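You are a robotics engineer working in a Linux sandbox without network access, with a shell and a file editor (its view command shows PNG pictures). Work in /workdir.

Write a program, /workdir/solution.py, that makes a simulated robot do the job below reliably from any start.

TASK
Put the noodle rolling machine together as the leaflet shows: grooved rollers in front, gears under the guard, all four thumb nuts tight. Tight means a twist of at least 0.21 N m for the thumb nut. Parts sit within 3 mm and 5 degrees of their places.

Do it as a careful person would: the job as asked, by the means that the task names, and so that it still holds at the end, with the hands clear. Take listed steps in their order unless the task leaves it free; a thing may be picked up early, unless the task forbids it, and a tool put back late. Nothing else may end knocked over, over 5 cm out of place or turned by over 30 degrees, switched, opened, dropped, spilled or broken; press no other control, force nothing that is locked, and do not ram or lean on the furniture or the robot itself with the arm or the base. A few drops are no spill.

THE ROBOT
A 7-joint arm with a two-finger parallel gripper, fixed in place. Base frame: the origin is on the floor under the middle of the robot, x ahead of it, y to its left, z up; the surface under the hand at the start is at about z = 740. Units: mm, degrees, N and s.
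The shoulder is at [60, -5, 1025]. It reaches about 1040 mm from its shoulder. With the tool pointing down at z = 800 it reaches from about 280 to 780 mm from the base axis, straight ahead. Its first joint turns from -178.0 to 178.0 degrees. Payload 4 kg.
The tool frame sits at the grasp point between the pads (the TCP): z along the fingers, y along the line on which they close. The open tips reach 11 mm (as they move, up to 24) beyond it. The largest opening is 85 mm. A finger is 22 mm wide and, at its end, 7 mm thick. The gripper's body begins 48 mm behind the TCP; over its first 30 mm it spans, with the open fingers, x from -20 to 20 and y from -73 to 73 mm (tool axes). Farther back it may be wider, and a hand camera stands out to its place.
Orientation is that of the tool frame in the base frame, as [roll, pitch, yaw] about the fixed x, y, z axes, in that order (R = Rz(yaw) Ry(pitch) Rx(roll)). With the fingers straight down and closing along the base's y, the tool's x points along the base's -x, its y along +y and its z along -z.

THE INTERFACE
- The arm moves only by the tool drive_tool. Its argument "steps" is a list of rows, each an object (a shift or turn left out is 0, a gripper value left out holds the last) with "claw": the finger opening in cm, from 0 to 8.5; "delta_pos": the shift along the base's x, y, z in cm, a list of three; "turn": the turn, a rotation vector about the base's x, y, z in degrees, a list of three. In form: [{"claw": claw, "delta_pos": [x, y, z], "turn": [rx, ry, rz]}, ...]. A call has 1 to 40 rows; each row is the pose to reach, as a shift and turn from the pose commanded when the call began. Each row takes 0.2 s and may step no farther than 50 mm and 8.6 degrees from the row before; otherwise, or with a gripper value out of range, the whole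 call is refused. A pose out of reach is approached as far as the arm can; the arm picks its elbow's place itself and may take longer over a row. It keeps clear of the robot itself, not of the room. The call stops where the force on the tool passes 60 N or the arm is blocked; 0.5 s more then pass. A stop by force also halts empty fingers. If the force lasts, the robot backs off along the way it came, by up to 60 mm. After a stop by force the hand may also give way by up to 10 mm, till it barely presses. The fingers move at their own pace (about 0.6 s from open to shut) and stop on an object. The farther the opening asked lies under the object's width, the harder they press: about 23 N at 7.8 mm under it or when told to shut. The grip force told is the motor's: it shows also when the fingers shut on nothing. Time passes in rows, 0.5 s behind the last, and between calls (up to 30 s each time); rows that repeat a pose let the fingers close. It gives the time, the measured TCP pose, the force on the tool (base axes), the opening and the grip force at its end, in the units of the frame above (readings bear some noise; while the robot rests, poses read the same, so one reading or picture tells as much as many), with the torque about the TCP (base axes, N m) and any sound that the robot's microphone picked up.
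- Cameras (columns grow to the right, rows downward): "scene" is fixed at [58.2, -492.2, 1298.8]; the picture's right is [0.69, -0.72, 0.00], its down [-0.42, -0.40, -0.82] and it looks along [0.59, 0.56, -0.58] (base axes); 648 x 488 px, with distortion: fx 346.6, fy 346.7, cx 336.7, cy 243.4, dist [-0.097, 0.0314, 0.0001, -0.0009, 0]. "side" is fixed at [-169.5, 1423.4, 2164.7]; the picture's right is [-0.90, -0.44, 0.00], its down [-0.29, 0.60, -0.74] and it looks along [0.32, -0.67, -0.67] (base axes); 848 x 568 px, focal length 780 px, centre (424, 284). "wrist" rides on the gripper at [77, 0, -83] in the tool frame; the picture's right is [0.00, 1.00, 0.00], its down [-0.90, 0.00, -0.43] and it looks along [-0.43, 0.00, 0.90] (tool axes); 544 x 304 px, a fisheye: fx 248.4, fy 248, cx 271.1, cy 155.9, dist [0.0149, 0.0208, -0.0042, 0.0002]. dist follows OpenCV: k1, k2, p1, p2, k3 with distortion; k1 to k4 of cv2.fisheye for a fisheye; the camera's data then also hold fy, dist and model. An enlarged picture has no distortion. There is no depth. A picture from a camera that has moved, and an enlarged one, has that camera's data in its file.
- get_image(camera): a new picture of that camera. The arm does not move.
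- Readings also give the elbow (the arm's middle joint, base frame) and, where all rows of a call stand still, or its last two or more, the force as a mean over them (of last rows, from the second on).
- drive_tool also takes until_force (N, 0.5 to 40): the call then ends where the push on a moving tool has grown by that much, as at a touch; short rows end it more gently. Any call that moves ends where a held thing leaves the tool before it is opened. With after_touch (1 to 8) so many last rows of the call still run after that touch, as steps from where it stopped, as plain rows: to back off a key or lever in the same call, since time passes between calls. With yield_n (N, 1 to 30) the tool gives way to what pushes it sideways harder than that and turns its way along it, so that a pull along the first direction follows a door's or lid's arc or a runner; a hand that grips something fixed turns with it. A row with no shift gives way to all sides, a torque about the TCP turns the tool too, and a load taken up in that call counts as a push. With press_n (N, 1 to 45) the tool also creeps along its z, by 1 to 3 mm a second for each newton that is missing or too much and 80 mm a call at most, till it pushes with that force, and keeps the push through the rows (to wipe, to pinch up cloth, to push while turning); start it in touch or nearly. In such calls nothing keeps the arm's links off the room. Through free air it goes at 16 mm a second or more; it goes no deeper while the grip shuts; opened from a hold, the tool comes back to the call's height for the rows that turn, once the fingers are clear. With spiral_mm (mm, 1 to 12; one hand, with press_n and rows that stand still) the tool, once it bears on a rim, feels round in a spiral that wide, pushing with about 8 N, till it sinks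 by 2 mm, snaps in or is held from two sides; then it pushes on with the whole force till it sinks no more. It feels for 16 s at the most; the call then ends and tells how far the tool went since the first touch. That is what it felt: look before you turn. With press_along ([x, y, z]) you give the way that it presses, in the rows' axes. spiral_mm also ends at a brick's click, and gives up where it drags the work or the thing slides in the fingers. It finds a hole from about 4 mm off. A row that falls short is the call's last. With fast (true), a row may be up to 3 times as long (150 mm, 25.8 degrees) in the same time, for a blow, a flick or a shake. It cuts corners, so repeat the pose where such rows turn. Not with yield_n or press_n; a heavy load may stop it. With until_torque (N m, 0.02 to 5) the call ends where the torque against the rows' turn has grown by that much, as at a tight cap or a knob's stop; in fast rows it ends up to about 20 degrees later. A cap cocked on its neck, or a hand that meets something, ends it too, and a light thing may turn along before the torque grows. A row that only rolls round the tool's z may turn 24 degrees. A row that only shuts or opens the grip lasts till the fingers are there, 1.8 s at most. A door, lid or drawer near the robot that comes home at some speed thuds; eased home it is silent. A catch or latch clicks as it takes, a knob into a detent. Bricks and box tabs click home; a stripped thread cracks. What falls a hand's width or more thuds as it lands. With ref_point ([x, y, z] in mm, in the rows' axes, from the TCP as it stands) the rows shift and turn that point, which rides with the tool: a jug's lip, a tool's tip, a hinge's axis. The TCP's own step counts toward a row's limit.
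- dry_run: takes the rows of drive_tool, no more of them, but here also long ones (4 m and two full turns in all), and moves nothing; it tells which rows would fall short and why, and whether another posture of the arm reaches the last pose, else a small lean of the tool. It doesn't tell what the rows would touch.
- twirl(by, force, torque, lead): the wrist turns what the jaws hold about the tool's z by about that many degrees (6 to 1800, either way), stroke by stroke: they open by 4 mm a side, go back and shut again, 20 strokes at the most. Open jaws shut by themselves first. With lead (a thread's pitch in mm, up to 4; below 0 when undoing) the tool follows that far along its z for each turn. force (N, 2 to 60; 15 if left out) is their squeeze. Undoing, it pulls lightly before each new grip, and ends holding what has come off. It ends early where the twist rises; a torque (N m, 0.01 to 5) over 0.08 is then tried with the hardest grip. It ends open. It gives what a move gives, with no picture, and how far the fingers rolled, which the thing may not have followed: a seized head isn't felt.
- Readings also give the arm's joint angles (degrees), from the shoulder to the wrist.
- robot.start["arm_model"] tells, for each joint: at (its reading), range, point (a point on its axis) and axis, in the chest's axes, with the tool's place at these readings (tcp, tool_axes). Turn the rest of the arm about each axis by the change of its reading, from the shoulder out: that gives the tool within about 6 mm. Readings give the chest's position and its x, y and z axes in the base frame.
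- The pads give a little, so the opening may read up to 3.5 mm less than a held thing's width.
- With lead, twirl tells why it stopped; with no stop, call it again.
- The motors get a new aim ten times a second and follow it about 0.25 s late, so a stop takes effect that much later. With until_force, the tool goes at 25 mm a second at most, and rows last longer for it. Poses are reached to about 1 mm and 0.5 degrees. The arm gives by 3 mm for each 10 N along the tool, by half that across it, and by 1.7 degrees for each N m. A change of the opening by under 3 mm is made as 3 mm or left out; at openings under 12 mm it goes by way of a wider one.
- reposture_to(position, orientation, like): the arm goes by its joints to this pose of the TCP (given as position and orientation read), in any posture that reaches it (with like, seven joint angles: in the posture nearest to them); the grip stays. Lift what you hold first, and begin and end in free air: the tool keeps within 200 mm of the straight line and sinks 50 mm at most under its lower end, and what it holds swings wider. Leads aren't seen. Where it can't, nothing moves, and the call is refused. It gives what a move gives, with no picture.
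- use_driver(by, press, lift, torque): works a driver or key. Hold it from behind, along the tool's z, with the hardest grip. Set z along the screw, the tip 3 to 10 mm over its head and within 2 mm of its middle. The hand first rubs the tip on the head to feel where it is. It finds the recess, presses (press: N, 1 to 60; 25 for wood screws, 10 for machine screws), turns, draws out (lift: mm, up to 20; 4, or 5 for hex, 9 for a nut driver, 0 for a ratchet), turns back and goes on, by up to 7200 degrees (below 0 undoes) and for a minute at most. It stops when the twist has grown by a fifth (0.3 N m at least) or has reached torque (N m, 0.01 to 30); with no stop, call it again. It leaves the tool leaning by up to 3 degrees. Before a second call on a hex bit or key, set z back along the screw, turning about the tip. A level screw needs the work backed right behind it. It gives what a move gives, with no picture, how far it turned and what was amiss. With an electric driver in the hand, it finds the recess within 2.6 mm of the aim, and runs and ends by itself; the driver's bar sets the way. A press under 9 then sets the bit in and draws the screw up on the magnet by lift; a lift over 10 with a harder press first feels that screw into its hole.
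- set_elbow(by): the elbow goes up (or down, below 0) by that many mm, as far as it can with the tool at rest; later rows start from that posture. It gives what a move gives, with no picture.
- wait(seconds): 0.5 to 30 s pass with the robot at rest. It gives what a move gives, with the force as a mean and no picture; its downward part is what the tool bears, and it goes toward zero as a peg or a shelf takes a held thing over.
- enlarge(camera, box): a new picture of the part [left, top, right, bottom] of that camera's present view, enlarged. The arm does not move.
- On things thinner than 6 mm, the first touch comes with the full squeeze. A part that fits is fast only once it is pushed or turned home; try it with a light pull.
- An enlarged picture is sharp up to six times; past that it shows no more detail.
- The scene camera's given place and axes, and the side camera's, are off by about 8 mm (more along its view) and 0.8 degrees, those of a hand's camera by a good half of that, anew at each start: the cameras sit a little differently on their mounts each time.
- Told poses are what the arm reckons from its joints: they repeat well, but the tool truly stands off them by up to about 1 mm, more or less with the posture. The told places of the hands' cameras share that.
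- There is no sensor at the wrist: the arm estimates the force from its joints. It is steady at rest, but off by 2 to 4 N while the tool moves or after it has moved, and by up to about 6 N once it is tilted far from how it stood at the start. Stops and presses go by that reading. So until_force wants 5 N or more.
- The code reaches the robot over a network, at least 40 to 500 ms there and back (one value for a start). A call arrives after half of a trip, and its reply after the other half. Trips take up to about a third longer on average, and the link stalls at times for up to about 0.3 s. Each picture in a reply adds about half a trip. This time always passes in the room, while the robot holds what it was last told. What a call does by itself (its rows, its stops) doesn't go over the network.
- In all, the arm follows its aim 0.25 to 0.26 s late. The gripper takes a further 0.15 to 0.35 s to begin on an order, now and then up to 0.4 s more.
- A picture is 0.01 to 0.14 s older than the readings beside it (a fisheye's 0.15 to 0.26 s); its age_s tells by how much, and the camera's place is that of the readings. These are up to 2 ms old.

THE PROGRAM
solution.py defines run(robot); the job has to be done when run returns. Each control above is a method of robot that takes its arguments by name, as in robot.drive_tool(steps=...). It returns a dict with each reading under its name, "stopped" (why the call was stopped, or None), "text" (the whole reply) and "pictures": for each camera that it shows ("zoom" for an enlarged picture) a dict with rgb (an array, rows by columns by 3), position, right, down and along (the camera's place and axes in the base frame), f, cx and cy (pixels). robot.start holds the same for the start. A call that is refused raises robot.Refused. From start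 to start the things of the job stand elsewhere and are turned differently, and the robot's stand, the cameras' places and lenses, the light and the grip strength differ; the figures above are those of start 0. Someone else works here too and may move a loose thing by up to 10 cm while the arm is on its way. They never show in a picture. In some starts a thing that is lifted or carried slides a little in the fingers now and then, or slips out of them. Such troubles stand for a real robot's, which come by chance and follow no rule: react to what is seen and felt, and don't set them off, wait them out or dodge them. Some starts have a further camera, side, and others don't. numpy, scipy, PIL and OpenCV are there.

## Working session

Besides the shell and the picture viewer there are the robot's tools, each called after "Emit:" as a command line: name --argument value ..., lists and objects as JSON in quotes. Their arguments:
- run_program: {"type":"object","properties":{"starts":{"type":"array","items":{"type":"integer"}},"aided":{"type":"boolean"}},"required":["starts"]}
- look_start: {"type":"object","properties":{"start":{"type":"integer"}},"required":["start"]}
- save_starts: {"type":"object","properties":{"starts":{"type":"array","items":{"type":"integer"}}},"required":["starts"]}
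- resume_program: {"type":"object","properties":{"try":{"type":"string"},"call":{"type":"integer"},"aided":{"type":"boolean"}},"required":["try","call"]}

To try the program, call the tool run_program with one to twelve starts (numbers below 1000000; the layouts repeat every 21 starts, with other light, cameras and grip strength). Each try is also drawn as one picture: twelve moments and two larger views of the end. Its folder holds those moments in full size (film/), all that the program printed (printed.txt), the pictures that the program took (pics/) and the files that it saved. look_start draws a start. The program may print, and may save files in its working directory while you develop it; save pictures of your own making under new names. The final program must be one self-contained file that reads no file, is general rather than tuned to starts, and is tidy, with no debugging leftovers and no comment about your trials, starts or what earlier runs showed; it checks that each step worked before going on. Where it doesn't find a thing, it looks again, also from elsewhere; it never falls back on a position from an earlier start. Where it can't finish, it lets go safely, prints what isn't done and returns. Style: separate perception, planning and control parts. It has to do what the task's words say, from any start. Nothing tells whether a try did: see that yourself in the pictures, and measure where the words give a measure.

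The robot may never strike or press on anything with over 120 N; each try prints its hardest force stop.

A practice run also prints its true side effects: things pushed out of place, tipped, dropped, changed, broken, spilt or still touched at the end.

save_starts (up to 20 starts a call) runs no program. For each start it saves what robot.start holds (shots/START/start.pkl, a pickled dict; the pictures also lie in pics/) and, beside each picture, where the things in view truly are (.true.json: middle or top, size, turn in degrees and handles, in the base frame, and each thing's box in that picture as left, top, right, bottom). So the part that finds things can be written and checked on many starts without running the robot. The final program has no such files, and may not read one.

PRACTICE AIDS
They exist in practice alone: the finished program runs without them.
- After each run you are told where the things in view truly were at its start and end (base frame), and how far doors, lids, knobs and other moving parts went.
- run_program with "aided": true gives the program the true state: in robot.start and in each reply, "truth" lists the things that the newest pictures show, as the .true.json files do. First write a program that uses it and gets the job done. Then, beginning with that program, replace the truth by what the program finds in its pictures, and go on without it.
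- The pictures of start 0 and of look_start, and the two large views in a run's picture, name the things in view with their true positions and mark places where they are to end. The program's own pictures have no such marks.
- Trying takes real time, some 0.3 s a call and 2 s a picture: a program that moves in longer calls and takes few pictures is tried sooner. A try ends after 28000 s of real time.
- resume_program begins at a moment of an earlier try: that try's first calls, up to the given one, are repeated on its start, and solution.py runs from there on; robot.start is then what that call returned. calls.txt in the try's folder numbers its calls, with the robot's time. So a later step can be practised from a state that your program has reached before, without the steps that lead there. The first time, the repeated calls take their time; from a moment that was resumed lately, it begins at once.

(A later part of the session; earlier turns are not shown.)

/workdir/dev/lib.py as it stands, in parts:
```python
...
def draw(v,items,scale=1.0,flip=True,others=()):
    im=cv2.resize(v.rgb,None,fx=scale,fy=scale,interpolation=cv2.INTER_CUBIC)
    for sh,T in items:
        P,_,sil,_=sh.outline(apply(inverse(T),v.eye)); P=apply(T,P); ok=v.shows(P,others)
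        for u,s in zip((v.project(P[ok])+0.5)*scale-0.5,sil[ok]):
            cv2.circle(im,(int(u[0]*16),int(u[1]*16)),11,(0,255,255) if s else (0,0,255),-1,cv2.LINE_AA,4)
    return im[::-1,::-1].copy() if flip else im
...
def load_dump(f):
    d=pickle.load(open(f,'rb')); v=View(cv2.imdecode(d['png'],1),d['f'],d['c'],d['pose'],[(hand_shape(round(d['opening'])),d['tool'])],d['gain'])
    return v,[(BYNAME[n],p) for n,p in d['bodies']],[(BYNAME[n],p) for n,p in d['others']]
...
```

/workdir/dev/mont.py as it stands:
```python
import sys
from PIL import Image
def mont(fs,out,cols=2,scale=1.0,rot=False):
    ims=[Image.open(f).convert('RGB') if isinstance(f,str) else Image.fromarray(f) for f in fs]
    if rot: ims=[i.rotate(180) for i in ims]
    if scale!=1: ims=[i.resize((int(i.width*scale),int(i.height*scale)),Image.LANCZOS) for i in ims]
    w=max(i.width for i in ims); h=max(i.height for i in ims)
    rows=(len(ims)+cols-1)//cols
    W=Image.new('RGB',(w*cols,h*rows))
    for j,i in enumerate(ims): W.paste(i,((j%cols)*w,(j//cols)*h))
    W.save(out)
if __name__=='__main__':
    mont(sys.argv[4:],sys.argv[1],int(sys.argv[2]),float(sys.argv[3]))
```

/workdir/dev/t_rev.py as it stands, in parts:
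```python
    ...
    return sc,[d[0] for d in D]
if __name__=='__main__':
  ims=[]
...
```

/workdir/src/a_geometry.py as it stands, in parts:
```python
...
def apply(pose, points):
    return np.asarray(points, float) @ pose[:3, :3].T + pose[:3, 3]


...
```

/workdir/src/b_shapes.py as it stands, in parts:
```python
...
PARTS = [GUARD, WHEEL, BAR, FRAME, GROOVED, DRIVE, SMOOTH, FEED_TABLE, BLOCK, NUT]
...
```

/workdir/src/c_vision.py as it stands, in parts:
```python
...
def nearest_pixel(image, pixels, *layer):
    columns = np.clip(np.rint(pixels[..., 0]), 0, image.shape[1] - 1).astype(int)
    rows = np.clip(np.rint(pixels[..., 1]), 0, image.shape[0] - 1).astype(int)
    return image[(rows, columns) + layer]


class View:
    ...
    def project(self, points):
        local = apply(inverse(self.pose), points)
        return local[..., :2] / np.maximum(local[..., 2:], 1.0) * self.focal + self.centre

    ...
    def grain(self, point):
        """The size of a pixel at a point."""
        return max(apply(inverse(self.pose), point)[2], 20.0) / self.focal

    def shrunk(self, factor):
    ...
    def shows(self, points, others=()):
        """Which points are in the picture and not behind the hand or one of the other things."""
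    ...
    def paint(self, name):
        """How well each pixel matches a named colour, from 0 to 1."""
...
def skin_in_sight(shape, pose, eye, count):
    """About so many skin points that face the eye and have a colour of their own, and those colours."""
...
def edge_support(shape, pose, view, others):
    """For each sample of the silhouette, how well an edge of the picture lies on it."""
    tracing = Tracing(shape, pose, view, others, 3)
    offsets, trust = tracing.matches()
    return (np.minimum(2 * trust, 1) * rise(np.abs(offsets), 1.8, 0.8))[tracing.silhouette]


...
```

```bash
cd /workdir/runs; ls 026_start0/pics | head; ls 026_start0/pics | wc -l; ls 026_start0 026_start0/film; grep -n -A12 'lower rear roller <-' 026_start0/log.txt | cut -c1-200; cd ../dev; python sumlog.py 026_start7 | cut -c1-700
```

```text
000_scene.json
000_scene.png
000_side.json
000_side.png
000_wrist.json
000_wrist.png
006_zoom.json
006_zoom.png
009_zoom.json
009_zoom.png
272
026_start0:
calls.txt
d
film
film.png
log.txt
pics
printed.txt
q.txt
s
solution.py

026_start0/film:
00_0s.png
01_38s.png
02_117s.png
03_173s.png
04_259s.png
05_384s.png
06_588s.png
07_820s.png
08_1016s.png
09_1190s.png
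10_1468s.png
11_1624s.png
33:[107] lower rear roller <- smooth roller [464.33 351.94 763.41] seat w 32 46.0 lean 0 skew 0 t 237.3
34-[110]   see smooth roller 0.80 [ 0.54  0.3  -0.17  0.    0.06 -0.04]
35-[112]   at grasp [-0.35 -0.05  0.21  0.1   0.02 -0.19] None
36-[113]   closed 31.5 22.9 [-0.35 -0.05  0.01  0.1   0.02 -0.19] [ 0.3 -0.8 -0.7]
37-[116]   hold 0.99 [-0.7   0.08 -0.48 -0.17  0.75  0.09] width 31.5 F [ 0.9  0.1 -4.2]
38-[117]   machine [ 0.12 -0.06 -0.43 -0.08  0.01  0.03]
39-[120]   aimed [-0.16 -0.03 -0.19  0.24  0.03  0.3 ]
40-[122]     push left 5.1 off [-0.04  0.08 -5.11] F [-1.7 -0.4 -4. ] row 8: force
41-[123]     felt ['the tool went since the first touch: [-0.3, -1.5, -1.4]']
42-[124]     push left 3.5 off [-1.82 -0.32 -3.48] F [ 0.2 -0.4 -2.1] row 5: force
43-[125]     felt ['the tool went since the first touch: [1.1, -3.4, -1.4]']
44-[126]     push left 2.1 off [-6.3   0.98 -2.02] F [-1.5 -0.6 -1.6] row 4: force
45-[129]   inspect 0.78 [-1.17  1.37  0.14  0.   -0.    0.02]
== 026_start7
 <43 survey: missing []>
43 left frame BENCH feed table (307,636) w53 l0: s0.70/0.7 c52.7 h0.99/0.7 p-1.3
56 left frame (542,423) w18 l0: s0.97/0.5 c18.0 h0.87/0.8 p-1.3 i0.93/0.3
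77 right frame (663,360) w18 l10: s0.96/0.3 c18.0 h1.00/1.3 p-1.0 i0.92/0.9
98 lower front roller (50,588) w32 l0: s0.81/0.7 c31.6 h0.94/0.5 p0.9 i0.84/1.0
120 lower rear roller (104,700) w32 l0: s0.89/0.4 c31.6 h0.92/0.3 p1.0 i0.91/0.9
142 upper front roller (77,644) w32 l0: s0.83/0.4 c31.6 h0.91/0.5 p0.5 i0.85/0.7
160 drive roller (118,762) w32 l24: s0.80/0.6 c31.6 h1.02/0.4 p0.9 i0.95/1.6
179 front left block (696,74) w25 l0: s0.93/0.6 c25.2 h1.08/0.7 p-0.8 i0.95/0.5
198 rear left block (155,496) w25 l0: s0.99/0.3 c25.2 h1.06/0.6 p0.3 i0.86/0.2
213 front right block (490,319) w25 l0: s0.98/0.3 c25.2 h1.05/0.4 p-0.6 i0.84/0.9
235 rear right block (356,322) w25 l0: s0.90/1.2 c25.5 h1.06/1.9 p-0.0 i0.91/0.3
257 left bar (461,239) w18 l0: s0.97/0.3 c18.0 h1.01/0.6 p0.8 i0.92/0.3
276 right bar (405,196) w18 l0: s0.96/0.4 c18.0 h1.03/0.4 p6.6 felt p-3.2 i0.96/1.0
299 front left nut (574,221) w29 l0: s0.93/0.2 c28.6 h0.98/0.3 p0.1 k0 k11 k10 k10 i0.85/0.3
352 rear left nut (596,48) w29 l0: s0.91/0.2 c28.9 h0.97/0.7 p0.2 k-6 k10 k9 k8 i0.86/0.4 <409 SETBACK the rear left nut is out of its place>
410 rear left nut (345,597) w29 l0: s0.87/0.6 c28.9 <418 SETBACK the thumb nut slipped out of the fingers> <424 found thumb nut [344 597 867] 0 True 0> <434 found thumb nut [344 597 867] 0 True 0> <434 review [313 565 896] missing []>
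434 rear left nut (344,597) w29 l4: s0.88/1.4 c27.9 <442 SETBACK stopped while withdrawing> <444 SETBACK the thumb nut slipped out of the fingers> <449 found thumb nut [344 597 867] 0 True 0> <459 found thumb nut [344 597 868] 0 True 0> <459 review [346 602 934] missing []>
459 rear left nut (345,597) w29 l2: s0.92/0.6 c28.9 <467 SETBACK stopped while withdrawing> <469 SETBACK the thumb nut slipped out of the fingers> <474 found thumb nut [344 596 867] 0 True 0> <484 found thumb nut [344 596 867] 0 True 0> <484 review [344 603 931] missing []>
484 rear left nut (345,597) w29 l4: s0.85/1.1 c27.9 <492 SETBACK stopped while withdrawing> <494 SETBACK the thumb nut slipped out of the fingers> <500 found thumb nut [344 596 868] 0 True 0> <510 found thumb nut [344 597 867 ] 0 True 0> <510 review [343 599 909] missing []>
510 rear left nut (344,597) w29 l3: s0.87/1.6 c28.9 <518 SETBACK stopped while withdrawing> <525 found thumb nut [344 596 868] 0 True 0> <535 found thumb nut [344 596 868] 0 True 0> <535 review [344 599 933] missing []>
535 rear left nut (344,597) w29 l4: s0.90/0.8 c28.9 <543 SETBACK stopped while withdrawing> <544 Traceback (most recent call last):> !!raise Impasse(f"the {seat.name} couldn't be fitted") !!<run_path>.Impasse: the rear left nut couldn't be fitted TRUTH n=16 bias [0.4 0.  0.2] [('lower front roller', [-0.7, -2.8, 0.9]), ('upper front roller', [0.6, -1.4, 0.9]), ('lower rear roller', [0.1, -2.9, 1.0]), ('drive roller', [-1.3, 0.4, 1.0]), ('gear guard', [688.0, 219.0, 786.0]), ('feed table', [-106.0, 744.0, 771.0]), ('hand wheel', [345.0, 816.0, 782.0])]
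```

```bash
cd /workdir/dev; python sumlog.py odd 026_start4 026_start15 | cut -c1-520; cat ../src/b_shapes.py
```

```text
== 026_start4
42 left frame (620,341) w18 l0: s0.90/0.2 c17.9 <50 SOUND ['heard: thud']> <50 SETBACK the side frame slipped out of the fingers> <56 found side frame [435 453 770] 1 True 0> <67 found side frame [435 453 770 ] 1 True 0> <67 review [399 484 954] missing []>
85 right frame BENCH side frame (436,454) w46 l23: s0.92/1.7 c46.7 <93 SETBACK the side frame slipped out of the fingers> i0.12/2.8[2.5, -1.4, -0.0, -0.0, -0.0, 2.3] i0.07/1.7[-1.6, 0.2, -0.0, 0.0, 0.0, -0.6] i0.16/3.1[-2.4, -1.9, -0.0, 0.0, -0.0, 0.3] <105 found side frame [426 477 804] 0 True 0> <116 review [435 454 919] missing [('side frame', 1)]> <121 review [635 454 919] missing [('side frame', 1)]> <125 found side frame [424 482 806 ] 0 True 0> <134 review [435 654 919] missing [('side frame', 1)]> <139 foun
149 right frame BENCH side frame (427,478) w46 l23 sk30: s0.97/0.7 c49.9 <157 SETBACK the side frame slipped out of the fingers> i0.12/4.8[4.6, -1.5, 0.0, -0.0, -0.0, 1.7] i0.05/1.9[0.4, -1.9, 0.0, 0.0, 0.0, -0.6] i0.15/2.0[0.7, -1.9, 0.0, 0.0, 0.0, 0.9] <169 found side frame [425 474 803] 0 True 0> <179 found side frame [425 474 803 ] 0 True 0> <179 review [409 457 826] missing []>
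314 front right block (351,222) w25 l0: s0.97/0.5 c25.3 <322 SETBACK the bearing block slipped out of the fingers> <328 found bearing block [348 210 751] 0 False 0> <328 review [350 221 791] missing []>
343 rear right block BENCH hand wheel (419,610) w16 l3: s0.73/0.4 c16.0 h0.80/0.9 p-2.2
614 feed table BENCH feed table (232,865) w2 l30: s0.75/1.3 c2.9 h0.99/4.4[-2.3, -0.1, 3.8, 0.2, 0.3, -0.5] p-2.4
630 feed table (512,253) w53 l0: s0.40/1.0[-0.5, -0.9, -0.2, -0.0, -0.1, 0.1] <633 SETBACK the feed table isn't where it was> <639 found feed table [512 254 771. ] 0 False 0> <639 review [512 252 771] missing []>
639 feed table (513,254) w53 l0: s0.46/0.9[-0.8, 0.1, -0.5, 0.0, -0.1, -0.2] <642 SETBACK the feed table isn't where it was> <648 review [512 254 771. ] missing [('feed table', 1)]> <653 found feed table [525 267 799] 0 True 0> <663 review [712 254 771. ] missing [('feed table', 1)]> <668 found feed table [507 242 804] 2 True 0> <679 review [512 454 771. ] missing [('feed table', 1)]> <684 found feed table [536 244 766] 1 True 0> <695 review [312 254 771. ] missing [('feed table', 1)]> <700 found feed table [503 25
730 feed table BENCH feed table (708,555) w2 l45 sk-42: s0.53/5.8[1.6, 5.6, 0.0, -0.0, 0.0, -0.1] c26.4 <739 SETBACK the feed table slipped out of the fingers> <745 found feed table [506 256 763] 0 True 0> <756 review [658 361 790] missing [('feed table', 1)]> <762 found feed table [718 423 789] 0 True 0> <773 review [858 361 790] missing [('feed table', 1)]> <778 review [658 561 790] missing [('feed table', 1)]> <783 found feed table [507 255 781] 0 True 0> <793 review [458 361 790] missing [('feed table', 1)]> <7
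831 feed table (569,510) w53 l15: s0.45/6.8[4.6, -5.0, -0.0, 0.0, -0.0, 0.0] <835 SETBACK the feed table isn't where it was> <841 found feed table [611 434 771] 2 False 0> <841 review [569 509 771] missing []>
841 feed table BENCH feed table (611,435) w53 l0: s0.06/4.3[0.7, -4.3, -0.0, -0.0, 0.0, -2.2] <845 SETBACK the feed table isn't where it was> <851 found feed table [631 427 776] 2 True 0> <861 review [611 434 771] missing [('feed table', 1)]> <867 review [811 434 771] missing [('feed table', 1)]> <873 review [611 634 771] missing [('feed table', 1)]> <878 review [411 434 771] missing [('feed table', 1)]> <883 review [611 234 771] missing [('feed table', 1)]> <901 found feed table [728 565 771] 0 False 0> <901 surve
901 feed table BENCH feed table (728,565) w2 l45 sk42: s0.15/2.2[0.6, -2.1, 0.0, 0.0, 0.0, -3.4] <904 SETBACK the feed table isn't where it was> <911 found feed table [741 487 771] 0 False 0> <911 review [728 565 771] missing []>
911 feed table BENCH feed table (741,487) w2 l30: s0.24/3.4[-1.9, -2.8, -0.0, 0.0, 0.0, -6.6] <914 SETBACK the feed table isn't where it was> <921 found feed table [692 445 771] 0 False 0> <921 review [741 487 771] missing []>
921 feed table BENCH feed table (692,446) w2 l15: s0.52/8.0[0.6, -8.0, -0.0, 0.0, 0.0, 0.1] c0.0 <929 SETBACK the grasp on the feed table failed> <935 found feed table [699 454 785] 2 True 0> <946 review [698 451 771] missing [('feed table', 1)]> <951 review [898 451 771] missing [('feed table', 1)]> <957 found feed table [776 493 771] 0 False 0> <957 review [698 651 771] missing []>
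957 feed table BENCH feed table (777,494) w2 l30: s0.08/5.2[0.2, -5.2, -0.0, 0.0, -0.0, -2.8] <960 SETBACK the feed table isn't where it was> <961 Traceback (most recent call last):> !!raise Impasse(f"the {seat.name} couldn't be fitted") !!<run_path>.Impasse: the feed table couldn't be fitted TRUTH n=16 bias [ 0.3 -0.8 -0.2] [('gear guard', [718.0, 292.0, 786.0]), ('feed table', [513.0, 254.0, 771.0]), ('hand wheel', [577.0, 58.0, 782.0])]
== 026_start15
42 left frame BENCH hand wheel (250,560) w16 l5: s0.72/1.9 c16.0 h0.89/1.1 p0.3
114 lower rear roller (133,679) w32 l0: s0.86/0.6 c31.6 h0.96/1.3 p2.3 i0.96/0.4
401 front right nut (540,58) w29 l0: s0.95/0.6 c0.0 <409 SETBACK the grasp on the thumb nut failed> <415 found thumb nut [599 1 747] 0 False 0> <415 review [539 58 747] missing []>
415 front right nut (599,2) w29 l0: s0.89/0.2 c28.8 <423 SETBACK the thumb nut slipped out of the fingers> <429 found thumb nut [558 310 747 ] 0 False 0> <429 review [556 344 779] missing []>
535 feed table BENCH feed table (239,872) w53 l45: s0.68/1.0 c52.8 h0.90/5.5[-1.3, -0.3, 5.3, -0.1, -0.9, 0.1] p1.6
550 feed table (509,256) w53 l0: s0.61/2.3 c52.8 <558 SOUND ['heard: thud']> <558 SETBACK the feed table slipped out of the fingers> <564 found feed table [569 456 762] 1 False 0> <564 review [444 444 982 ] missing []>
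564 feed table BENCH feed table (569,457) w2 l47: s0.30/1.0[-0.1, -0.2, 1.0, -0.0, -0.6, -0.1] <568 SETBACK the feed table isn't where it was> <574 found feed table [569 456 762] 1 False 0> <574 review [569 456 762] missing []>
574 feed table BENCH feed table (569,456) w2 l46: s0.32/0.5[-0.5, -0.1, 0.1, -0.1, -0.1, -0.0] <577 SETBACK the feed table isn't where it was> <583 review [569 456 762] missing [('feed table', 1)]> <588 found feed table [729 523 771] 0 False 0> <588 review [769 456 762] missing []>
588 feed table BENCH feed table (730,524) w2 l30 sk-42: c0.0 <597 SETBACK the grasp on the feed table failed> <604 found feed table [558 465 774] 1 True 0> <615 review [729 523 771] missing [('feed table', 1)]> <621 found feed table [729 532 801] 0 True 0> <632 review [929 523 771] missing [('feed table', 1)]> <637 review [729 723 771] missing [('feed table', 1)]> <642 found feed table [585 472 762] 1 False 0> <642 review [529 523 771] missing []>
642 feed table BENCH feed table (586,472) w60 l1: s0.22/1.6[-1.6, -0.1, 0.3, -0.1, 0.1, 0.0] <645 SETBACK the feed table isn't where it was> <651 found feed table [567 462 775] 1 True 0> <661 review [585 472 762] missing [('feed table', 1)]> <667 found feed table [727 548 771] 0 False 0> <667 review [785 472 762] missing []> <667 Traceback (most recent call last):> !!raise Impasse(f"no way is found to fetch the {seat.name}") !!<run_path>.Impasse: no way is found to fetch the feed table TRUTH n=16 bias [-0.1  0.3 -0


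# ======================================================================================
# The shapes of the things, and their places in the machine
# ======================================================================================
# The machine's frame lies on the base plate between the studs: x to the back, y to the left.

BENCH_HEIGHT = 740.0
PLATE = 14.0
STUD_X, STUD_Y, STUD_TOP = 66.0, 79.0, 122.5
POST_X, POST_TOP = 78.0, 27.5
SLOT_X, FRAME_TOP, BAR_TOP = 30.0, 94.0, 106.0
LOWER_AXLE, UPPER_AXLE = 33.0, 65.0
SHAFT_SHOULDER, SHAFT_END = 97.0, 127.0
NUT_TOP, KNURL_RIDGES, THREAD_PITCH = 14.7, 14, 1.25
SIGNS = (-1, 1)


def base_shape():
    solids = [Box((-87.3, 97.4), (-131.6, 107.8), (-PLATE, 0), 1.5),
              Box((POST_X - 6.7, POST_X + 6.7), (-6.7, 6.7), (0, POST_TOP), 1.0, "steel"),
              Box((-60.5, 60.5), (-130, -126.5), (0, 6), drawn=False)]
    for s in SIGNS:
        solids.append(Box((s * 57.2, s * 60.5), (-126.5, -96.7), (0, 6), drawn=False))
        solids += [Rod(2, (s * STUD_X, t * STUD_Y, 0), (0, STUD_TOP), 3.9, 1.0, "steel") for t in SIGNS]
    for screw, ear in ((120, (107.8, 130)), (-144.1, (-154, -131.6))):
        solids += [Box((-71.9, -48.1), ear, (-PLATE, -9.5), 0.5),
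                   Rod(2, (-60, screw, 0), (-9.5, -7), 4.3, 0.5, "steel")]
    return Shape(solids, colour="red")


def frame_shape():
    wall = (-9, 9)
    solids = [Box((-15, 15), (-78, 78), (0, 7)), Box(wall, (-78, 78), (7, 27))]
    solids += [Box(wall, tooth, (27, FRAME_TOP)) for tooth in ((-78, -36.8), (-23.2, 23.2), (36.8, 78))]
    return Shape(solids, [bore(2, (0, s * STUD_X, FRAME_TOP), 1, 4.7) for s in SIGNS], colour="pale")


def bar_shape():
    return Shape([Box((-8.9, 8.9), (-78, 78), (0, 12))],
                 [bore(2, (0, s * STUD_X, 12), 1, 4.9) for s in SIGNS], 2.0, "red")


def block_shape():
    flanges = [Box((s * 9.7, s * 12.4), (-11, 11), (0, 22), 0.9) for s in SIGNS]
    return Shape(flanges + [Box((-9.7, 9.7), (-5.8, 5.8), (0, 21.9), 0.3)], (), 1.2, "brass")


def nut_shape():
    return Shape([Rod(2, (0, 0, 0), (4.8, NUT_TOP), 14.8, 0.9), Rod(2, (0, 0, 0), (0, 4.8), 9, 0.5)],
                 [bore(2, (0, 0, NUT_TOP), 1, 5.0, 0.8), bore(2, (0, 0, 0), -1, 5.0, 0.8)], 1.5, "dark")


def roller_shape(colour, driven=False):
    spans = [((-63, 63), 16, colour), ((-SHAFT_SHOULDER, -63), 6, "steel"), ((63, 95.8), 6, "steel"),
             ((95.8, 105), 16.7, "dark")] + driven * [((-SHAFT_END, -SHAFT_SHOULDER), 4.9, "steel")]
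    return Shape([Rod(0, (0, 0, 0), span, radius, 0.5, paint) for span, radius, paint in spans], (), 2.5)


def guard_shape():
    solids = [Box((0.4, 4.3), (-56, 56), (0, 92), 0.8), Box((4.3, 14), (-56, 56), (0, 3.9), 0.8),
              Box((-14.5, 0.4), (-56, 56), (88, 92), 0.8)]
    return Shape(solids + [Box((-14.5, 0.4), (s * 52, s * 56), (0, 88), 0.8) for s in SIGNS], colour="green")


def feed_table_shape():
    solids = [Box((-60, 60), (-26.5, 26.5), (46, 50), 0.8), Box((-30, 30), (-15.5, 15.5), (0, 46), 0.8, "dark")]
    return Shape(solids + [Box((s * 58, s * 60), (-26.5, 26.5), (50, 62), 0.8) for s in SIGNS], (), 2.5, "grey")


def wheel_shape():
    solids = [Rod(0, (0, 0, 0), (-8, 8), 42, 0.7), Rod(0, (0, 0, 0), (-14, 14), 12, 0.7),
              Rod(0, (0, 0, 26), (-36, -8), 6.9, 2.0, "dark")]
    marks = [bore(0, (s * x, 0, 0), s, radius, step) for s in SIGNS for x, radius, step in ((14, 5.6, 1.5), (8, 34.3, 3.0))]
    return Shape(solids, marks, 2.0, "red")


def rack_shape():
    solids = [Box((s * 74, s * 84), (-124, 124), (0, 18)) for s in SIGNS]
    solids += [Box((-74, 74), (s * 114, s * 122), (0, 8)) for s in SIGNS]
    for s, t, y in itertools.product(SIGNS, SIGNS, (-93, -31, 31, 93)):
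        solids.append(Box((s * 74, s * 84), (y + t * 7.5, y + t * 12.5), (18, 30), drawn=False))
    return Shape(solids, step=4.0, colour="pale")


def wheel_stand_shape():
    walls = [Box((s * 9.5, s * 13.5), (-28, 28), (4, 20)) for s in SIGNS]
    return Shape([Box((-27, 27), (-35, 35), (0, 4))] + walls, step=2.0, colour="pale")


def leaflet_shape():
    """The board, upright in its own frame, and the room that its prop takes behind it."""
    return Shape([Box((0, 3), (-210, 210), (0, 297), colour="pale"),
                  Box((3, 170), (-134, 134), (20, 295), colour="steel", drawn=False)], step=8.0)


def tip_reach(opening):
    """How far the finger tips stand beyond the TCP at an opening."""
    return np.sqrt(57.5 ** 2 - (opening / 2 - 5.7) ** 2) - 33.2


@functools.lru_cache(maxsize=None)
def hand_shape(opening):
    """The gripper's fingers and palm in the tool frame."""
    pad, tip = opening / 2, tip_reach(opening)
    solids = [Box((-20, 20), (-42, 42), (-85, -56), drawn=False),
              Rod(2, (0, 0, 0), (-140, -78), 38.5, drawn=False)]
    knuckle = np.array([58 + 0.05 * opening, -63 - 0.28 * opening])
    for s in SIGNS:
        steps = [(11, 0, 7.3, 37.5, 0), (8, 7, 14, 38, 5), (8, 7, 18, 40, 18), (10, 5, 24, 45, 30),
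                 (15, 1, 31, 57, 39)]
        solids += [Box((-wide, wide), (s * (pad + inner), s * (pad + outer)), (tip - far, tip - near), drawn=False)
                   for wide, inner, outer, far, near in steps]
        for part in (0.35, 0.7, 1.0):
            y, z = (1 - part) * np.array([pad + 25, tip - 51]) + part * knuckle
            inner = (1 - part) * pad + part * 8
            solids.append(Box((-20, 20), (s * inner, s * (y + 6)), (z - 12, z + 5), drawn=False))
    return Shape(solids, step=4.0)


def wrist_shape():
    """What rides behind the gripper: the wrist, the camera and the other attachments."""
    boxes = [((62, 104), (-16, 16), (-118, -76)), ((30, 80), (-10, 10), (-135, -100)),
             ((30, 82), (-47, 47), (-190, -140)), ((-60, -35), (-16, 16), (-138, -90))]
    return Shape([Rod(2, (0, 0, 0), (-355, -140), 48, drawn=False)] + [Box(*box, drawn=False) for box in boxes], step=7.0)


@functools.lru_cache(maxsize=None)
def block_of_room(x, y, z):
    return Shape([Box(x, y, z, drawn=False)], step=200.0)


BASE, WRIST = base_shape(), wrist_shape()
BENCH = block_of_room((-1500, 1500), (-1500, 1500), (-100, 0))
ROBOT_STAND = (block_of_room((-200, 130), (-75, 75), (0, 1110)), np.eye(4))
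WALL = block_of_room((0, 500), (-1500, 1500), (-100, 1500))


def resting(shape, tilt=np.eye(4), lift=0.0):
    """The pose of a tilted shape that rests on the bench, its middle over the origin."""
    middle = apply(tilt, shape.middle)
    return shift(-middle[0], -middle[1], lift - apply(tilt, shape.wire)[:, 2].min()) @ tilt


@dataclass(eq=False)
class Kind:
    """A sort of thing: how it looks, how it may lie, and how well that fixes its pose.

    The rests are lists of resting poses, from the usual ones to those that are hardest to set right.
    """
    name: str
    count: int
    shape: Shape
    colour: str
    period: float
    rests: list
    play: tuple = (3, 3, 0.1, 0.05, 0.05, 4)
    telltale: Shape = None

    @property
    def leaning(self):
        """The rests, and poses tilted from them as when the thing leans on something."""
        tilts = [np.eye(4)] + [turn(axis, 25) for axis in (X, -X, Y, -Y)]
        return [resting(self.shape, tilt @ rest) for rests in self.rests for rest in rests[::1 + len(rests) // 4] for tilt in tilts]

    def rank(self, pose):
        """Which of the lists of rests a pose is nearest to."""
        return int(np.argmin([min(angle_between(pose[2, :3], rest[2, :3]) for rest in rests) for rests in self.rests]))


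def kind_of(name, count, shape, colour, period, *falls, **more):
    rests = [[resting(shape, tilt) for tilt in tilts] for tilts in ([np.eye(4)], *falls)]
    return Kind(name, count, shape, colour, period, rests, **more)


def roller_kind(name, count, colour, driven=False):
    shape = roller_shape(colour, driven)
    spigot = Shape([Rod(0, (0, 0, 0), (-SHAFT_END, -SHAFT_SHOULDER - 5), 4.9, 0.5)], step=1.0) if driven else None
    return Kind(name, count, shape, colour, 360, [[resting(shape, lift=7.3)], [resting(shape)]],
                (3, 3, 0.15, 0.01, 0.1, 2), spigot)


def wheel_kind():
    shape = wheel_shape()
    rests = [[resting(shape, turn(X, roll)) for roll in range(0, 360, 30)],
             [resting(shape, turn(Y, 79) @ turn(X, roll)) for roll in range(0, 360, 45)], [resting(shape, turn(Y, -66))]]
    return Kind("hand wheel", 1, shape, "red", 360, rests, (3, 3, 1.2, 12, 2, 6))


FRAME = kind_of("side frame", 2, frame_shape(), "pale", 180, [turn(Y, 93.7), turn(Y, -93.7)])
BAR = kind_of("clamp bar", 2, bar_shape(), "red", 180, [turn(Y, 90)])
BLOCK = kind_of("bearing block", 4, block_shape(), "brass", 180, [turn(X, 90)], [turn(Y, 90)], play=(2, 2, 0.1, 0.05, 0.05, 6))
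NUT = kind_of("thumb nut", 4, nut_shape(), "dark", 360, [turn(X, 90)], [turn(X, 180)], play=(2, 2, 0.1, 0.05, 0.05, 6))
GUARD = kind_of("gear guard", 1, guard_shape(), "green", 360, [turn(Y, 96.3)], [turn(Y, -90)])
FEED_TABLE = kind_of("feed table", 1, feed_table_shape(), "grey", 180, [turn(X, 76.5), turn(X, -76.5)], [turn(X, 180)])
GROOVED, SMOOTH = roller_kind("grooved roller", 2, "brass"), roller_kind("smooth roller", 1, "grey")
DRIVE, WHEEL = roller_kind("drive roller", 1, "grey", True), wheel_kind()
RACK = kind_of("roller rack", 1, rack_shape(), "pale", 180)
STAND = kind_of("wheel stand", 1, wheel_stand_shape(), "pale", 180)
LEAFLET = leaflet_shape()
PARTS = [GUARD, WHEEL, BAR, FRAME, GROOVED, DRIVE, SMOOTH, FEED_TABLE, BLOCK, NUT]


@dataclass(eq=False)
class Thing:
    """A thing that was seen. A perched one doesn't lie flat on the bench."""
    kind: Kind
    pose: np.ndarray
    fitted: bool = False
    perched: bool = False

    @property
    def play(self):
        """How far its pose may be off, in a level frame."""
        return np.maximum(self.kind.play, (0, 0, 5, 7, 7, 0) if self.perched else 0)

    @property
    def body(self):
        return self.kind.shape, self.pose

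    @property
    def middle(self):
        return apply(self.pose, self.kind.shape.middle)
```

```bash
cd /workdir/dev; cat show.py; ls ../runs/026_start4/d | grep -E '_(6[1-4][0-9])_'; ls ../runs/026_start15/d | grep -E '_(5[3-8][0-9])_';  ls ../runs/026_start16/d | grep -E '_(5[4-9][0-9])_'
```

```text
from lib import *
# show.py run cols scale pattern...
run=glob.glob(f'/workdir/runs/{sys.argv[1]}*')[0]; ims=[]
for pat in sys.argv[4:]:
    for f in sorted(glob.glob(f'{run}/d/{pat}*.pkl')):
        v,B,O=load_dump(f); im=np.ascontiguousarray(draw(v,B,float(sys.argv[3]),others=O)); cv2.putText(im,os.path.basename(f)[:-4],(4,14),0,0.5,(255,255,0),1); ims.append(im)
mont(ims,'/workdir/pics/a.png',int(sys.argv[2]))
118_614_inspect.pkl
119_618_see.pkl
120_626_hold.pkl
121_633_see.pkl
122_639_review.pkl
123_639_review.pkl
124_642_see.pkl
125_648_review.pkl
126_648_review.pkl
080_535_inspect.pkl
081_539_see.pkl
082_546_hold.pkl
083_553_see.pkl
084_564_review.pkl
085_564_review.pkl
086_568_see.pkl
087_574_review.pkl
088_574_review.pkl
089_577_see.pkl
090_583_review.pkl
091_583_review.pkl
092_588_review.pkl
093_588_review.pkl
078_542_inspect.pkl
079_546_see.pkl
080_553_hold.pkl
081_561_see.pkl
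082_572_review.pkl
083_572_review.pkl
084_575_see.pkl
085_586_review.pkl
086_586_review.pkl
087_589_see.pkl
088_595_hold.pkl
089_596_machine.pkl
```

```bash
cd /workdir/dev; cat > show2.py <<'E'
from lib import *
# show2.py cols scale raw? run:pattern...
ims=[]
for a in sys.argv[4:]:
    r,pat=a.split(':'); run=glob.glob(f'/workdir/runs/{r}')[0]
    for f in sorted(glob.glob(f'{run}/d/{pat}*.pkl')):
        v,B,O=load_dump(f)
        for bodies in {'0':[B],'1':[[]],'2':[[],B]}[sys.argv[3]]:
            im=np.ascontiguousarray(draw(v,bodies,float(sys.argv[2]),others=O)); cv2.putText(im,r[-7:]+' '+os.path.basename(f)[:-4],(4,14),0,0.45,(255,255,0),1); ims.append(im)
mont(ims,'/workdir/pics/a.png',int(sys.argv[1]))
E
python show2.py 4 0.7 2 026_start4:121 026_start15:086 026_start16:081 026_start16:087
```

```text
(no output)
```

View /workdir/pics/a.png

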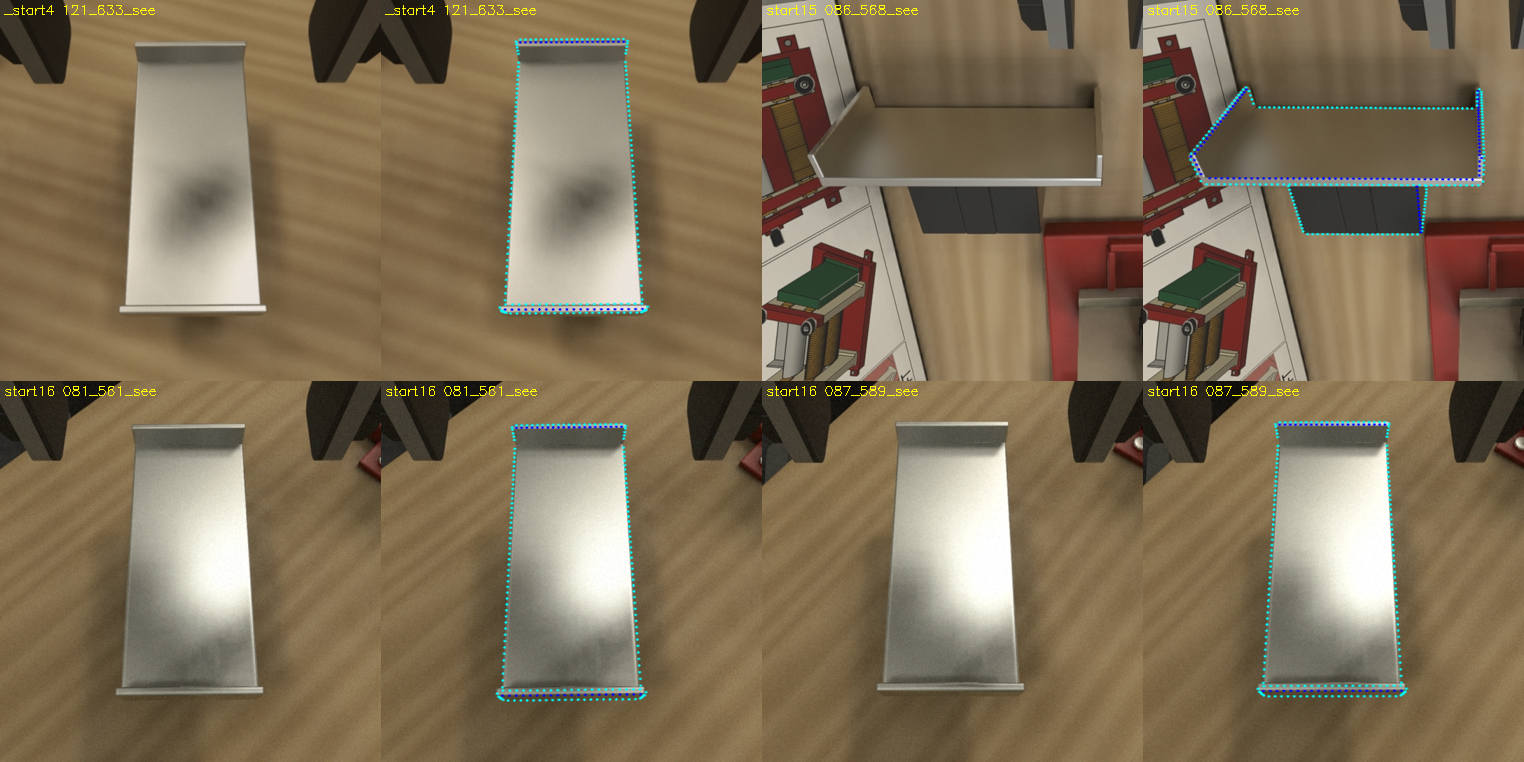

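```bash
cd /workdir/runs; grep -E '^\[(55[7-9]|56[0-6]|57[2-9]|58[0-9]|59[0-9]|60[0-5])\]' 026_start16/log.txt | cut -c1-200; grep -E '^(56[1-6]|59[0-9]|60[0-2]) ' 026_start16/q.txt | cut -c1-70,150-260; echo; grep -E '^\[(53[6-9]|54[0-3]|549|55[0-7])\]' 026_start0/log.txt | cut -c1-200;  grep -E '^(54[0-3]|55[3-7]) ' 026_start0/q.txt | cut -c1-70,150-330
```

```text
[557] feed table <- feed table [557.67 163.63 771.27] seat w 53 67.0 lean 0 skew 0 t 1367.7
[561]   see feed table 0.66 [-1.83 -0.27 -0.13  0.   -0.01  0.37]
[563]   at grasp [-0.72  0.9   0.05 -0.1   0.11 -0.03] None
[564]   closed 18.3 22.9 [  1.58   1.02 -10.35  -0.8    0.2    0.07] [ 1.2 -3.4 15. ]
[566] SETBACK the grasp on the feed table failed
[572]   found feed table [559.93 155.11 771.08] 0 False 0.79
[572]   review [559.51 163.9  771.14] missing []
[572] feed table <- feed table [559.93 155.11 771.08] seat w 53 67.0 lean 0 skew 0 t 1396.9
[575]   see feed table 0.57 [-0.08  0.29 -0.13  0.    0.01  0.21]
[577]   at grasp [-0.08 -0.06 -0.55 -0.07  0.27 -0.04] None
[578]   closed 18.9 22.4 [  2.63   2.44 -10.45  -0.77   0.37   0.06] [-1.1 -3.8 15.5]
[580] SETBACK the grasp on the feed table failed
[586]   found feed table [556.   155.93 771.04] 0 False 0.73
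[586]   review [560.   154.82 770.94] missing []
[586] feed table <- feed table [556.   155.93 771.04] seat w 53 67.0 lean 0 skew 0 t 1424.5
[589]   see feed table 0.63 [-0.22  0.29 -0.11  0.   -0.02  0.05]
[591]   at grasp [ 0.13  0.09 -0.16 -0.31 -0.1  -0.06] None
[592]   closed 52.7 22.5 [ 0.09 -0.2  -0.26 -0.31 -0.   -0.06] [ 0.3 -0.1  1.2]
[595]   hold 0.88 [ 0.1   0.03  1.78  0.09 -0.39  0.18] width 52.7 F [ 1.7 -2.9 -1.4]
[596]   machine [ 0.01  0.36  0.56 -0.04 -0.06 -0.07]
[601]   aimed [ 0.77  0.34  0.02  0.12 -0.09 -0.18]
[602]     push left -2.3 off [-0.25  0.62  2.28] F [ 0.7  0.1 -3.4] None
[605]   inspect 0.82 [-0.28 -0.19 -0.36 -0.    0.01  0.08]
[605] gear guard <- gear guard [752.75 165.63 786.26] bench w 18.8 32.8 lean 10 skew 0 t 1460.7
562 drive_tool t=1377.6 [559.9, 164.2, 851.9] [179.9, -0.1, 0.4] q=[22 1.9] w=67.3 
563 drive_tool t=1380.3 [558.8, 163.0, 807.0] [179.9, -0.1, 0.4] q=[22 2.0] w=67.3 
564 drive_tool t=1382.2 [561.1, 162.9, 817.4] [179.2, -0.2, 0.3] q=[23 15.0] w=18.3 
565 drive_tool t=1384.8 [561.0, 162.9, 817.2] [179.2, -0.2, 0.3] q=[23 -1.5] w=67.3 
566 drive_tool t=1386.7 [558.8, 163.7, 887.1] [179.9, -0.1, 0.3] q=[22 -2.0] w=67.3 
590 drive_tool t=1432.9 [556.2, 155.5, 852.4] [-179.9, 0.0, -7.4] q=[2.6, 1.0] w=67.3 
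591 drive_tool t=1435.8 [556.3, 155.5, 807.0] [179.7, 0.1, -7.4] q=[255, -0.1] w=67.3 
592 drive_tool t=1437.5 [556.3, 155.8, 807.1] [179.7, 0.0, -7.4] q=[251, 1.2] w=52.7 
593 drive_tool t=1438.9 [556.2, 155.5, 837.0] [179.7, 0.0, -7.4] q=[26.2, -5.3] w=52.7 
594 drive_tool t=1446.2 [478.5, 479.7, 928.4] [-179.8, 0.2, 134.8] q=[.9, -1.4] w=52.7 
597 drive_tool t=1451.3 [479.7, 479.9, 854.0] [179.9, -0.3, 134.8] q=[1.4, -0.8] w=52.7 
598 drive_tool t=1452.3 [478.3, 480.0, 854.2] [179.9, -0.3, 134.8] q=[.5, -1.8] w=52.7 
599 drive_tool t=1453.4 [479.3, 479.2, 854.8] [179.8, -0.3, 134.8] q=[.6, -3.0] w=52.7 
600 drive_tool t=1454.5 [478.4, 480.3, 853.6] [179.9, -0.3, 134.8] q=[.4, -1.3] w=52.7 
601 drive_tool t=1455.6 [479.6, 479.4, 854.2] [179.8, -0.3, 134.8] q=[1.4, -1.3] w=52.7 
602 drive_tool t=1457.5 [479.6, 480.0, 847.9] [179.8, -0.3, 134.8] q=[1, -3.4] w=52.7 

[536] feed table <- feed table [ 410.65 -394.01  770.67] seat w 53 67.0 lean 0 skew 0 t 1310.3
[539]   see feed table 0.58 [-0.1  -1.   -0.38  0.01 -0.16 -0.1 ]
[541]   at grasp [ 0.13  0.28 -0.    0.19  0.34 -0.1 ] None
[542]   closed 52.8 22.5 [ 0.13  0.28 -0.2   0.09  0.34 -0.1 ] [ 1.2 -0.4 -2.2]
[543] SETBACK the feed table slipped out of the fingers
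[549]   found feed table [ 415.57 -398.55  770.38] 0 False 0.87
[549]   review [ 410.66 -395.01  799.59] missing []
[549] feed table <- feed table [ 415.57 -398.55  770.38] seat w 53 67.0 lean 0 skew 0 t 1336.5
[552]   see feed table 0.55 [-0.91 -0.09 -0.3   0.02 -0.09 -0.34]
[554]   at grasp [ 0.36 -0.12 -0.12  0.19 -0.02 -0.11] None
[555]   closed 53.1 22.7 [ 0.04  0.16 -0.02 -0.11 -0.32  0.39] [ 0.9 -1.9 -0.4]
[557] SETBACK the feed table slipped out of the fingers
540 drive_tool t=1318.6 [410.0, -395.2, 851.5] [-179.8, -0.5, 0.0] q=[1.2, -0.5] w=67.5 
541 drive_tool t=1321.4 [410.5, -395.3, 806.2] [-179.8, -0.5, 0.0] q=[.6, -2.5] w=67.5 
542 drive_tool t=1323.2 [410.5, -395.3, 806.4] [-179.9, -0.5, 0.0] q=[.4, -2.2] w=52.8 
543 drive_tool t=1324.8 [410.6, -395.2, 835.7] [-179.7, -0.3, -0.1] q=0.5, -1.0] w=0.0 stopped in row 4: the held thing left the tool; the commanded pose is now the measured one
553 drive_tool t=1343.6 [414.8, -398.6, 850.6] [-179.8, -0.1, 4.7] q=[1.6, -1.2] w=67.2 
554 drive_tool t=1346.2 [414.9, -398.6, 806.1] [-179.8, -0.1, 4.7] q=[.5, -0.4] w=67.2 
555 drive_tool t=1347.8 [414.6, -398.9, 806.0] [179.9, 0.2, 4.2] q=[-4, -0.4] w=53.1 
556 drive_tool t=1349.2 [414.5, -399.4, 836.7] [179.9, 0.2, 4.2] q=[-4, -3.4] w=53.1 
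557 drive_tool t=1351.2 [415.0, -398.4, 944.1] [179.9, 0.2, 4.2] q=[-45, -0.2] w=0.0 stopped in row 5: the held thing left the tool; the commanded pose is now the measured one
```

```bash
cd /workdir/dev; cat > t_score.py <<'E'
from lib import *
# edges and colours of all 'see'/'inspect' dumps, by kind, with truth unknown
import collections
def parts(shape,pose,views,others):
    edges, colours = [], []
    for view in views:
        view = view.shrunk(int(np.clip(0.45 / view.grain(apply(pose, shape.middle)), 1, 4)))
        edges += list(edge_support(shape, pose, view, others))
        points, names = skin_in_sight(shape, pose, view.eye, 150)
        seen = view.shows(points, others)
        colours += [nearest_pixel(view.paint(name), pixel) for name, pixel in zip(names[seen], view.project(points[seen]))]
    return np.mean(edges or [0]),np.mean(colours or [0])
if __name__=='__main__':
  R=collections.defaultdict(list)
  for f in sorted(glob.glob('/workdir/runs/02[346]_*/d/*_see.pkl')+glob.glob('/workdir/runs/02[346]_*/d/*_inspect.pkl')):
    v,B,O=load_dump(f); k=[k for k in PARTS if k.shape is B[0][0]][0]
    R[k.name,f[-7:-4]].append((*parts(*B[0],[v],O),f.split('/')[3][1:].replace('_start','/')+':'+os.path.basename(f).split('_')[1]))
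  for k,L in sorted(R.items()):
    a=np.array([l[:2] for l in L]); print(k,len(L),'edge',np.percentile(a[:,0],[10,50]),'col',np.percentile(a[:,1],[10,50]),' '.join('%s=%.2f/%.2f'%(n,e,c) for e,c,n in L if e*min(1,c/.7)<0.6))
E
OMP_NUM_THREADS=1 timeout 550 python t_score.py
```

```text
('bearing block', 'ect') 75 edge [0.84 0.93] col [0.93 0.97] 
('bearing block', 'see') 86 edge [0.84 0.93] col [0.94 1.  ] 
('clamp bar', 'ect') 36 edge [0.89 0.93] col [1. 1.] 
('clamp bar', 'see') 38 edge [0.89 0.96] col [0.97 0.98] 
('drive roller', 'ect') 19 edge [0.87 0.92] col [0.8  0.83] 
('drive roller', 'see') 21 edge [0.79 0.85] col [0.84 0.86] 24/0:161=0.54/0.88
('feed table', 'ect') 8 edge [0.6  0.69] col [0.98 0.99] 24/11:508=0.57/0.98
('feed table', 'see') 39 edge [0.37 0.62] col [0.38 0.97] 26/0:504=0.51/0.99 26/0:539=0.58/0.99 26/0:552=0.55/0.99 26/0:581=0.53/0.98 26/13:504=0.59/0.98 26/15:568=0.62/0.34 26/15:577=0.65/0.35 26/15:645=0.49/0.31 26/16:575=0.57/0.97 26/4:633=0.40/0.98 26/4:642=0.46/1.00 26/4:734=0.53/0.83 26/4:835=0.45/0.73 26/4:845=0.21/0.19 26/4:904=0.27/0.38 26/4:914=0.24/0.94 26/4:924=0.54/0.67 26/4:960=0.08/0.83
('gear guard', 'ect') 9 edge [0.23 0.91] col [0.46 0.83] 24/7:563=0.36/0.36 24/7:565=0.25/0.49 24/7:567=0.15/0.68
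('gear guard', 'see') 18 edge [0.39 0.69] col [0.7  0.84] 24/7:576=0.39/0.80 24/7:603=0.39/0.64 24/7:617=0.49/0.71 24/7:626=0.49/0.72 24/7:639=0.50/0.70 24/7:648=0.33/0.74 24/7:660=0.47/0.70 24/7:672=0.51/0.70 24/7:689=0.47/0.69
('grooved roller', 'ect') 38 edge [0.81 0.86] col [0.91 0.92] 
('grooved roller', 'see') 39 edge [0.75 0.8 ] col [0.95 0.96] 
('hand wheel', 'ect') 5 edge [0.61 0.67] col [0.76 0.84] 26/13:614=0.58/0.85
('hand wheel', 'see') 16 edge [0.11 0.73] col [0.12 0.96] 26/0:641=0.06/0.03 26/16:653=0.08/0.00 26/2:628=0.15/0.21
('side frame', 'ect') 44 edge [0.19 0.89] col [0.6  0.87] 26/4:95=0.14/0.59 26/4:97=0.08/0.59 26/4:100=0.21/0.55 26/4:159=0.15/0.59 26/4:161=0.05/0.60 26/4:164=0.18/0.58
('side frame', 'see') 43 edge [0.86 0.92] col [0.87 0.91] 
('smooth roller', 'ect') 19 edge [0.91 0.95] col [0.77 0.79] 
('smooth roller', 'see') 19 edge [0.8  0.86] col [0.83 0.85] 
('thumb nut', 'ect') 59 edge [0.8  0.86] col [0.88 0.9 ] 23/12:334=0.59/0.92 23/5:414=0.57/0.97
('thumb nut', 'see') 91 edge [0.18 0.91] col [0.05 0.94] 24/4:504=0.11/0.00 24/4:513=0.15/0.00 24/4:522=0.12/0.00 24/4:531=0.11/0.00 24/4:545=0.10/0.00 24/4:554=0.18/0.00 24/4:564=0.17/0.00 24/4:579=0.09/0.00 24/4:588=0.11/0.05 24/4:598=0.16/0.01
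```

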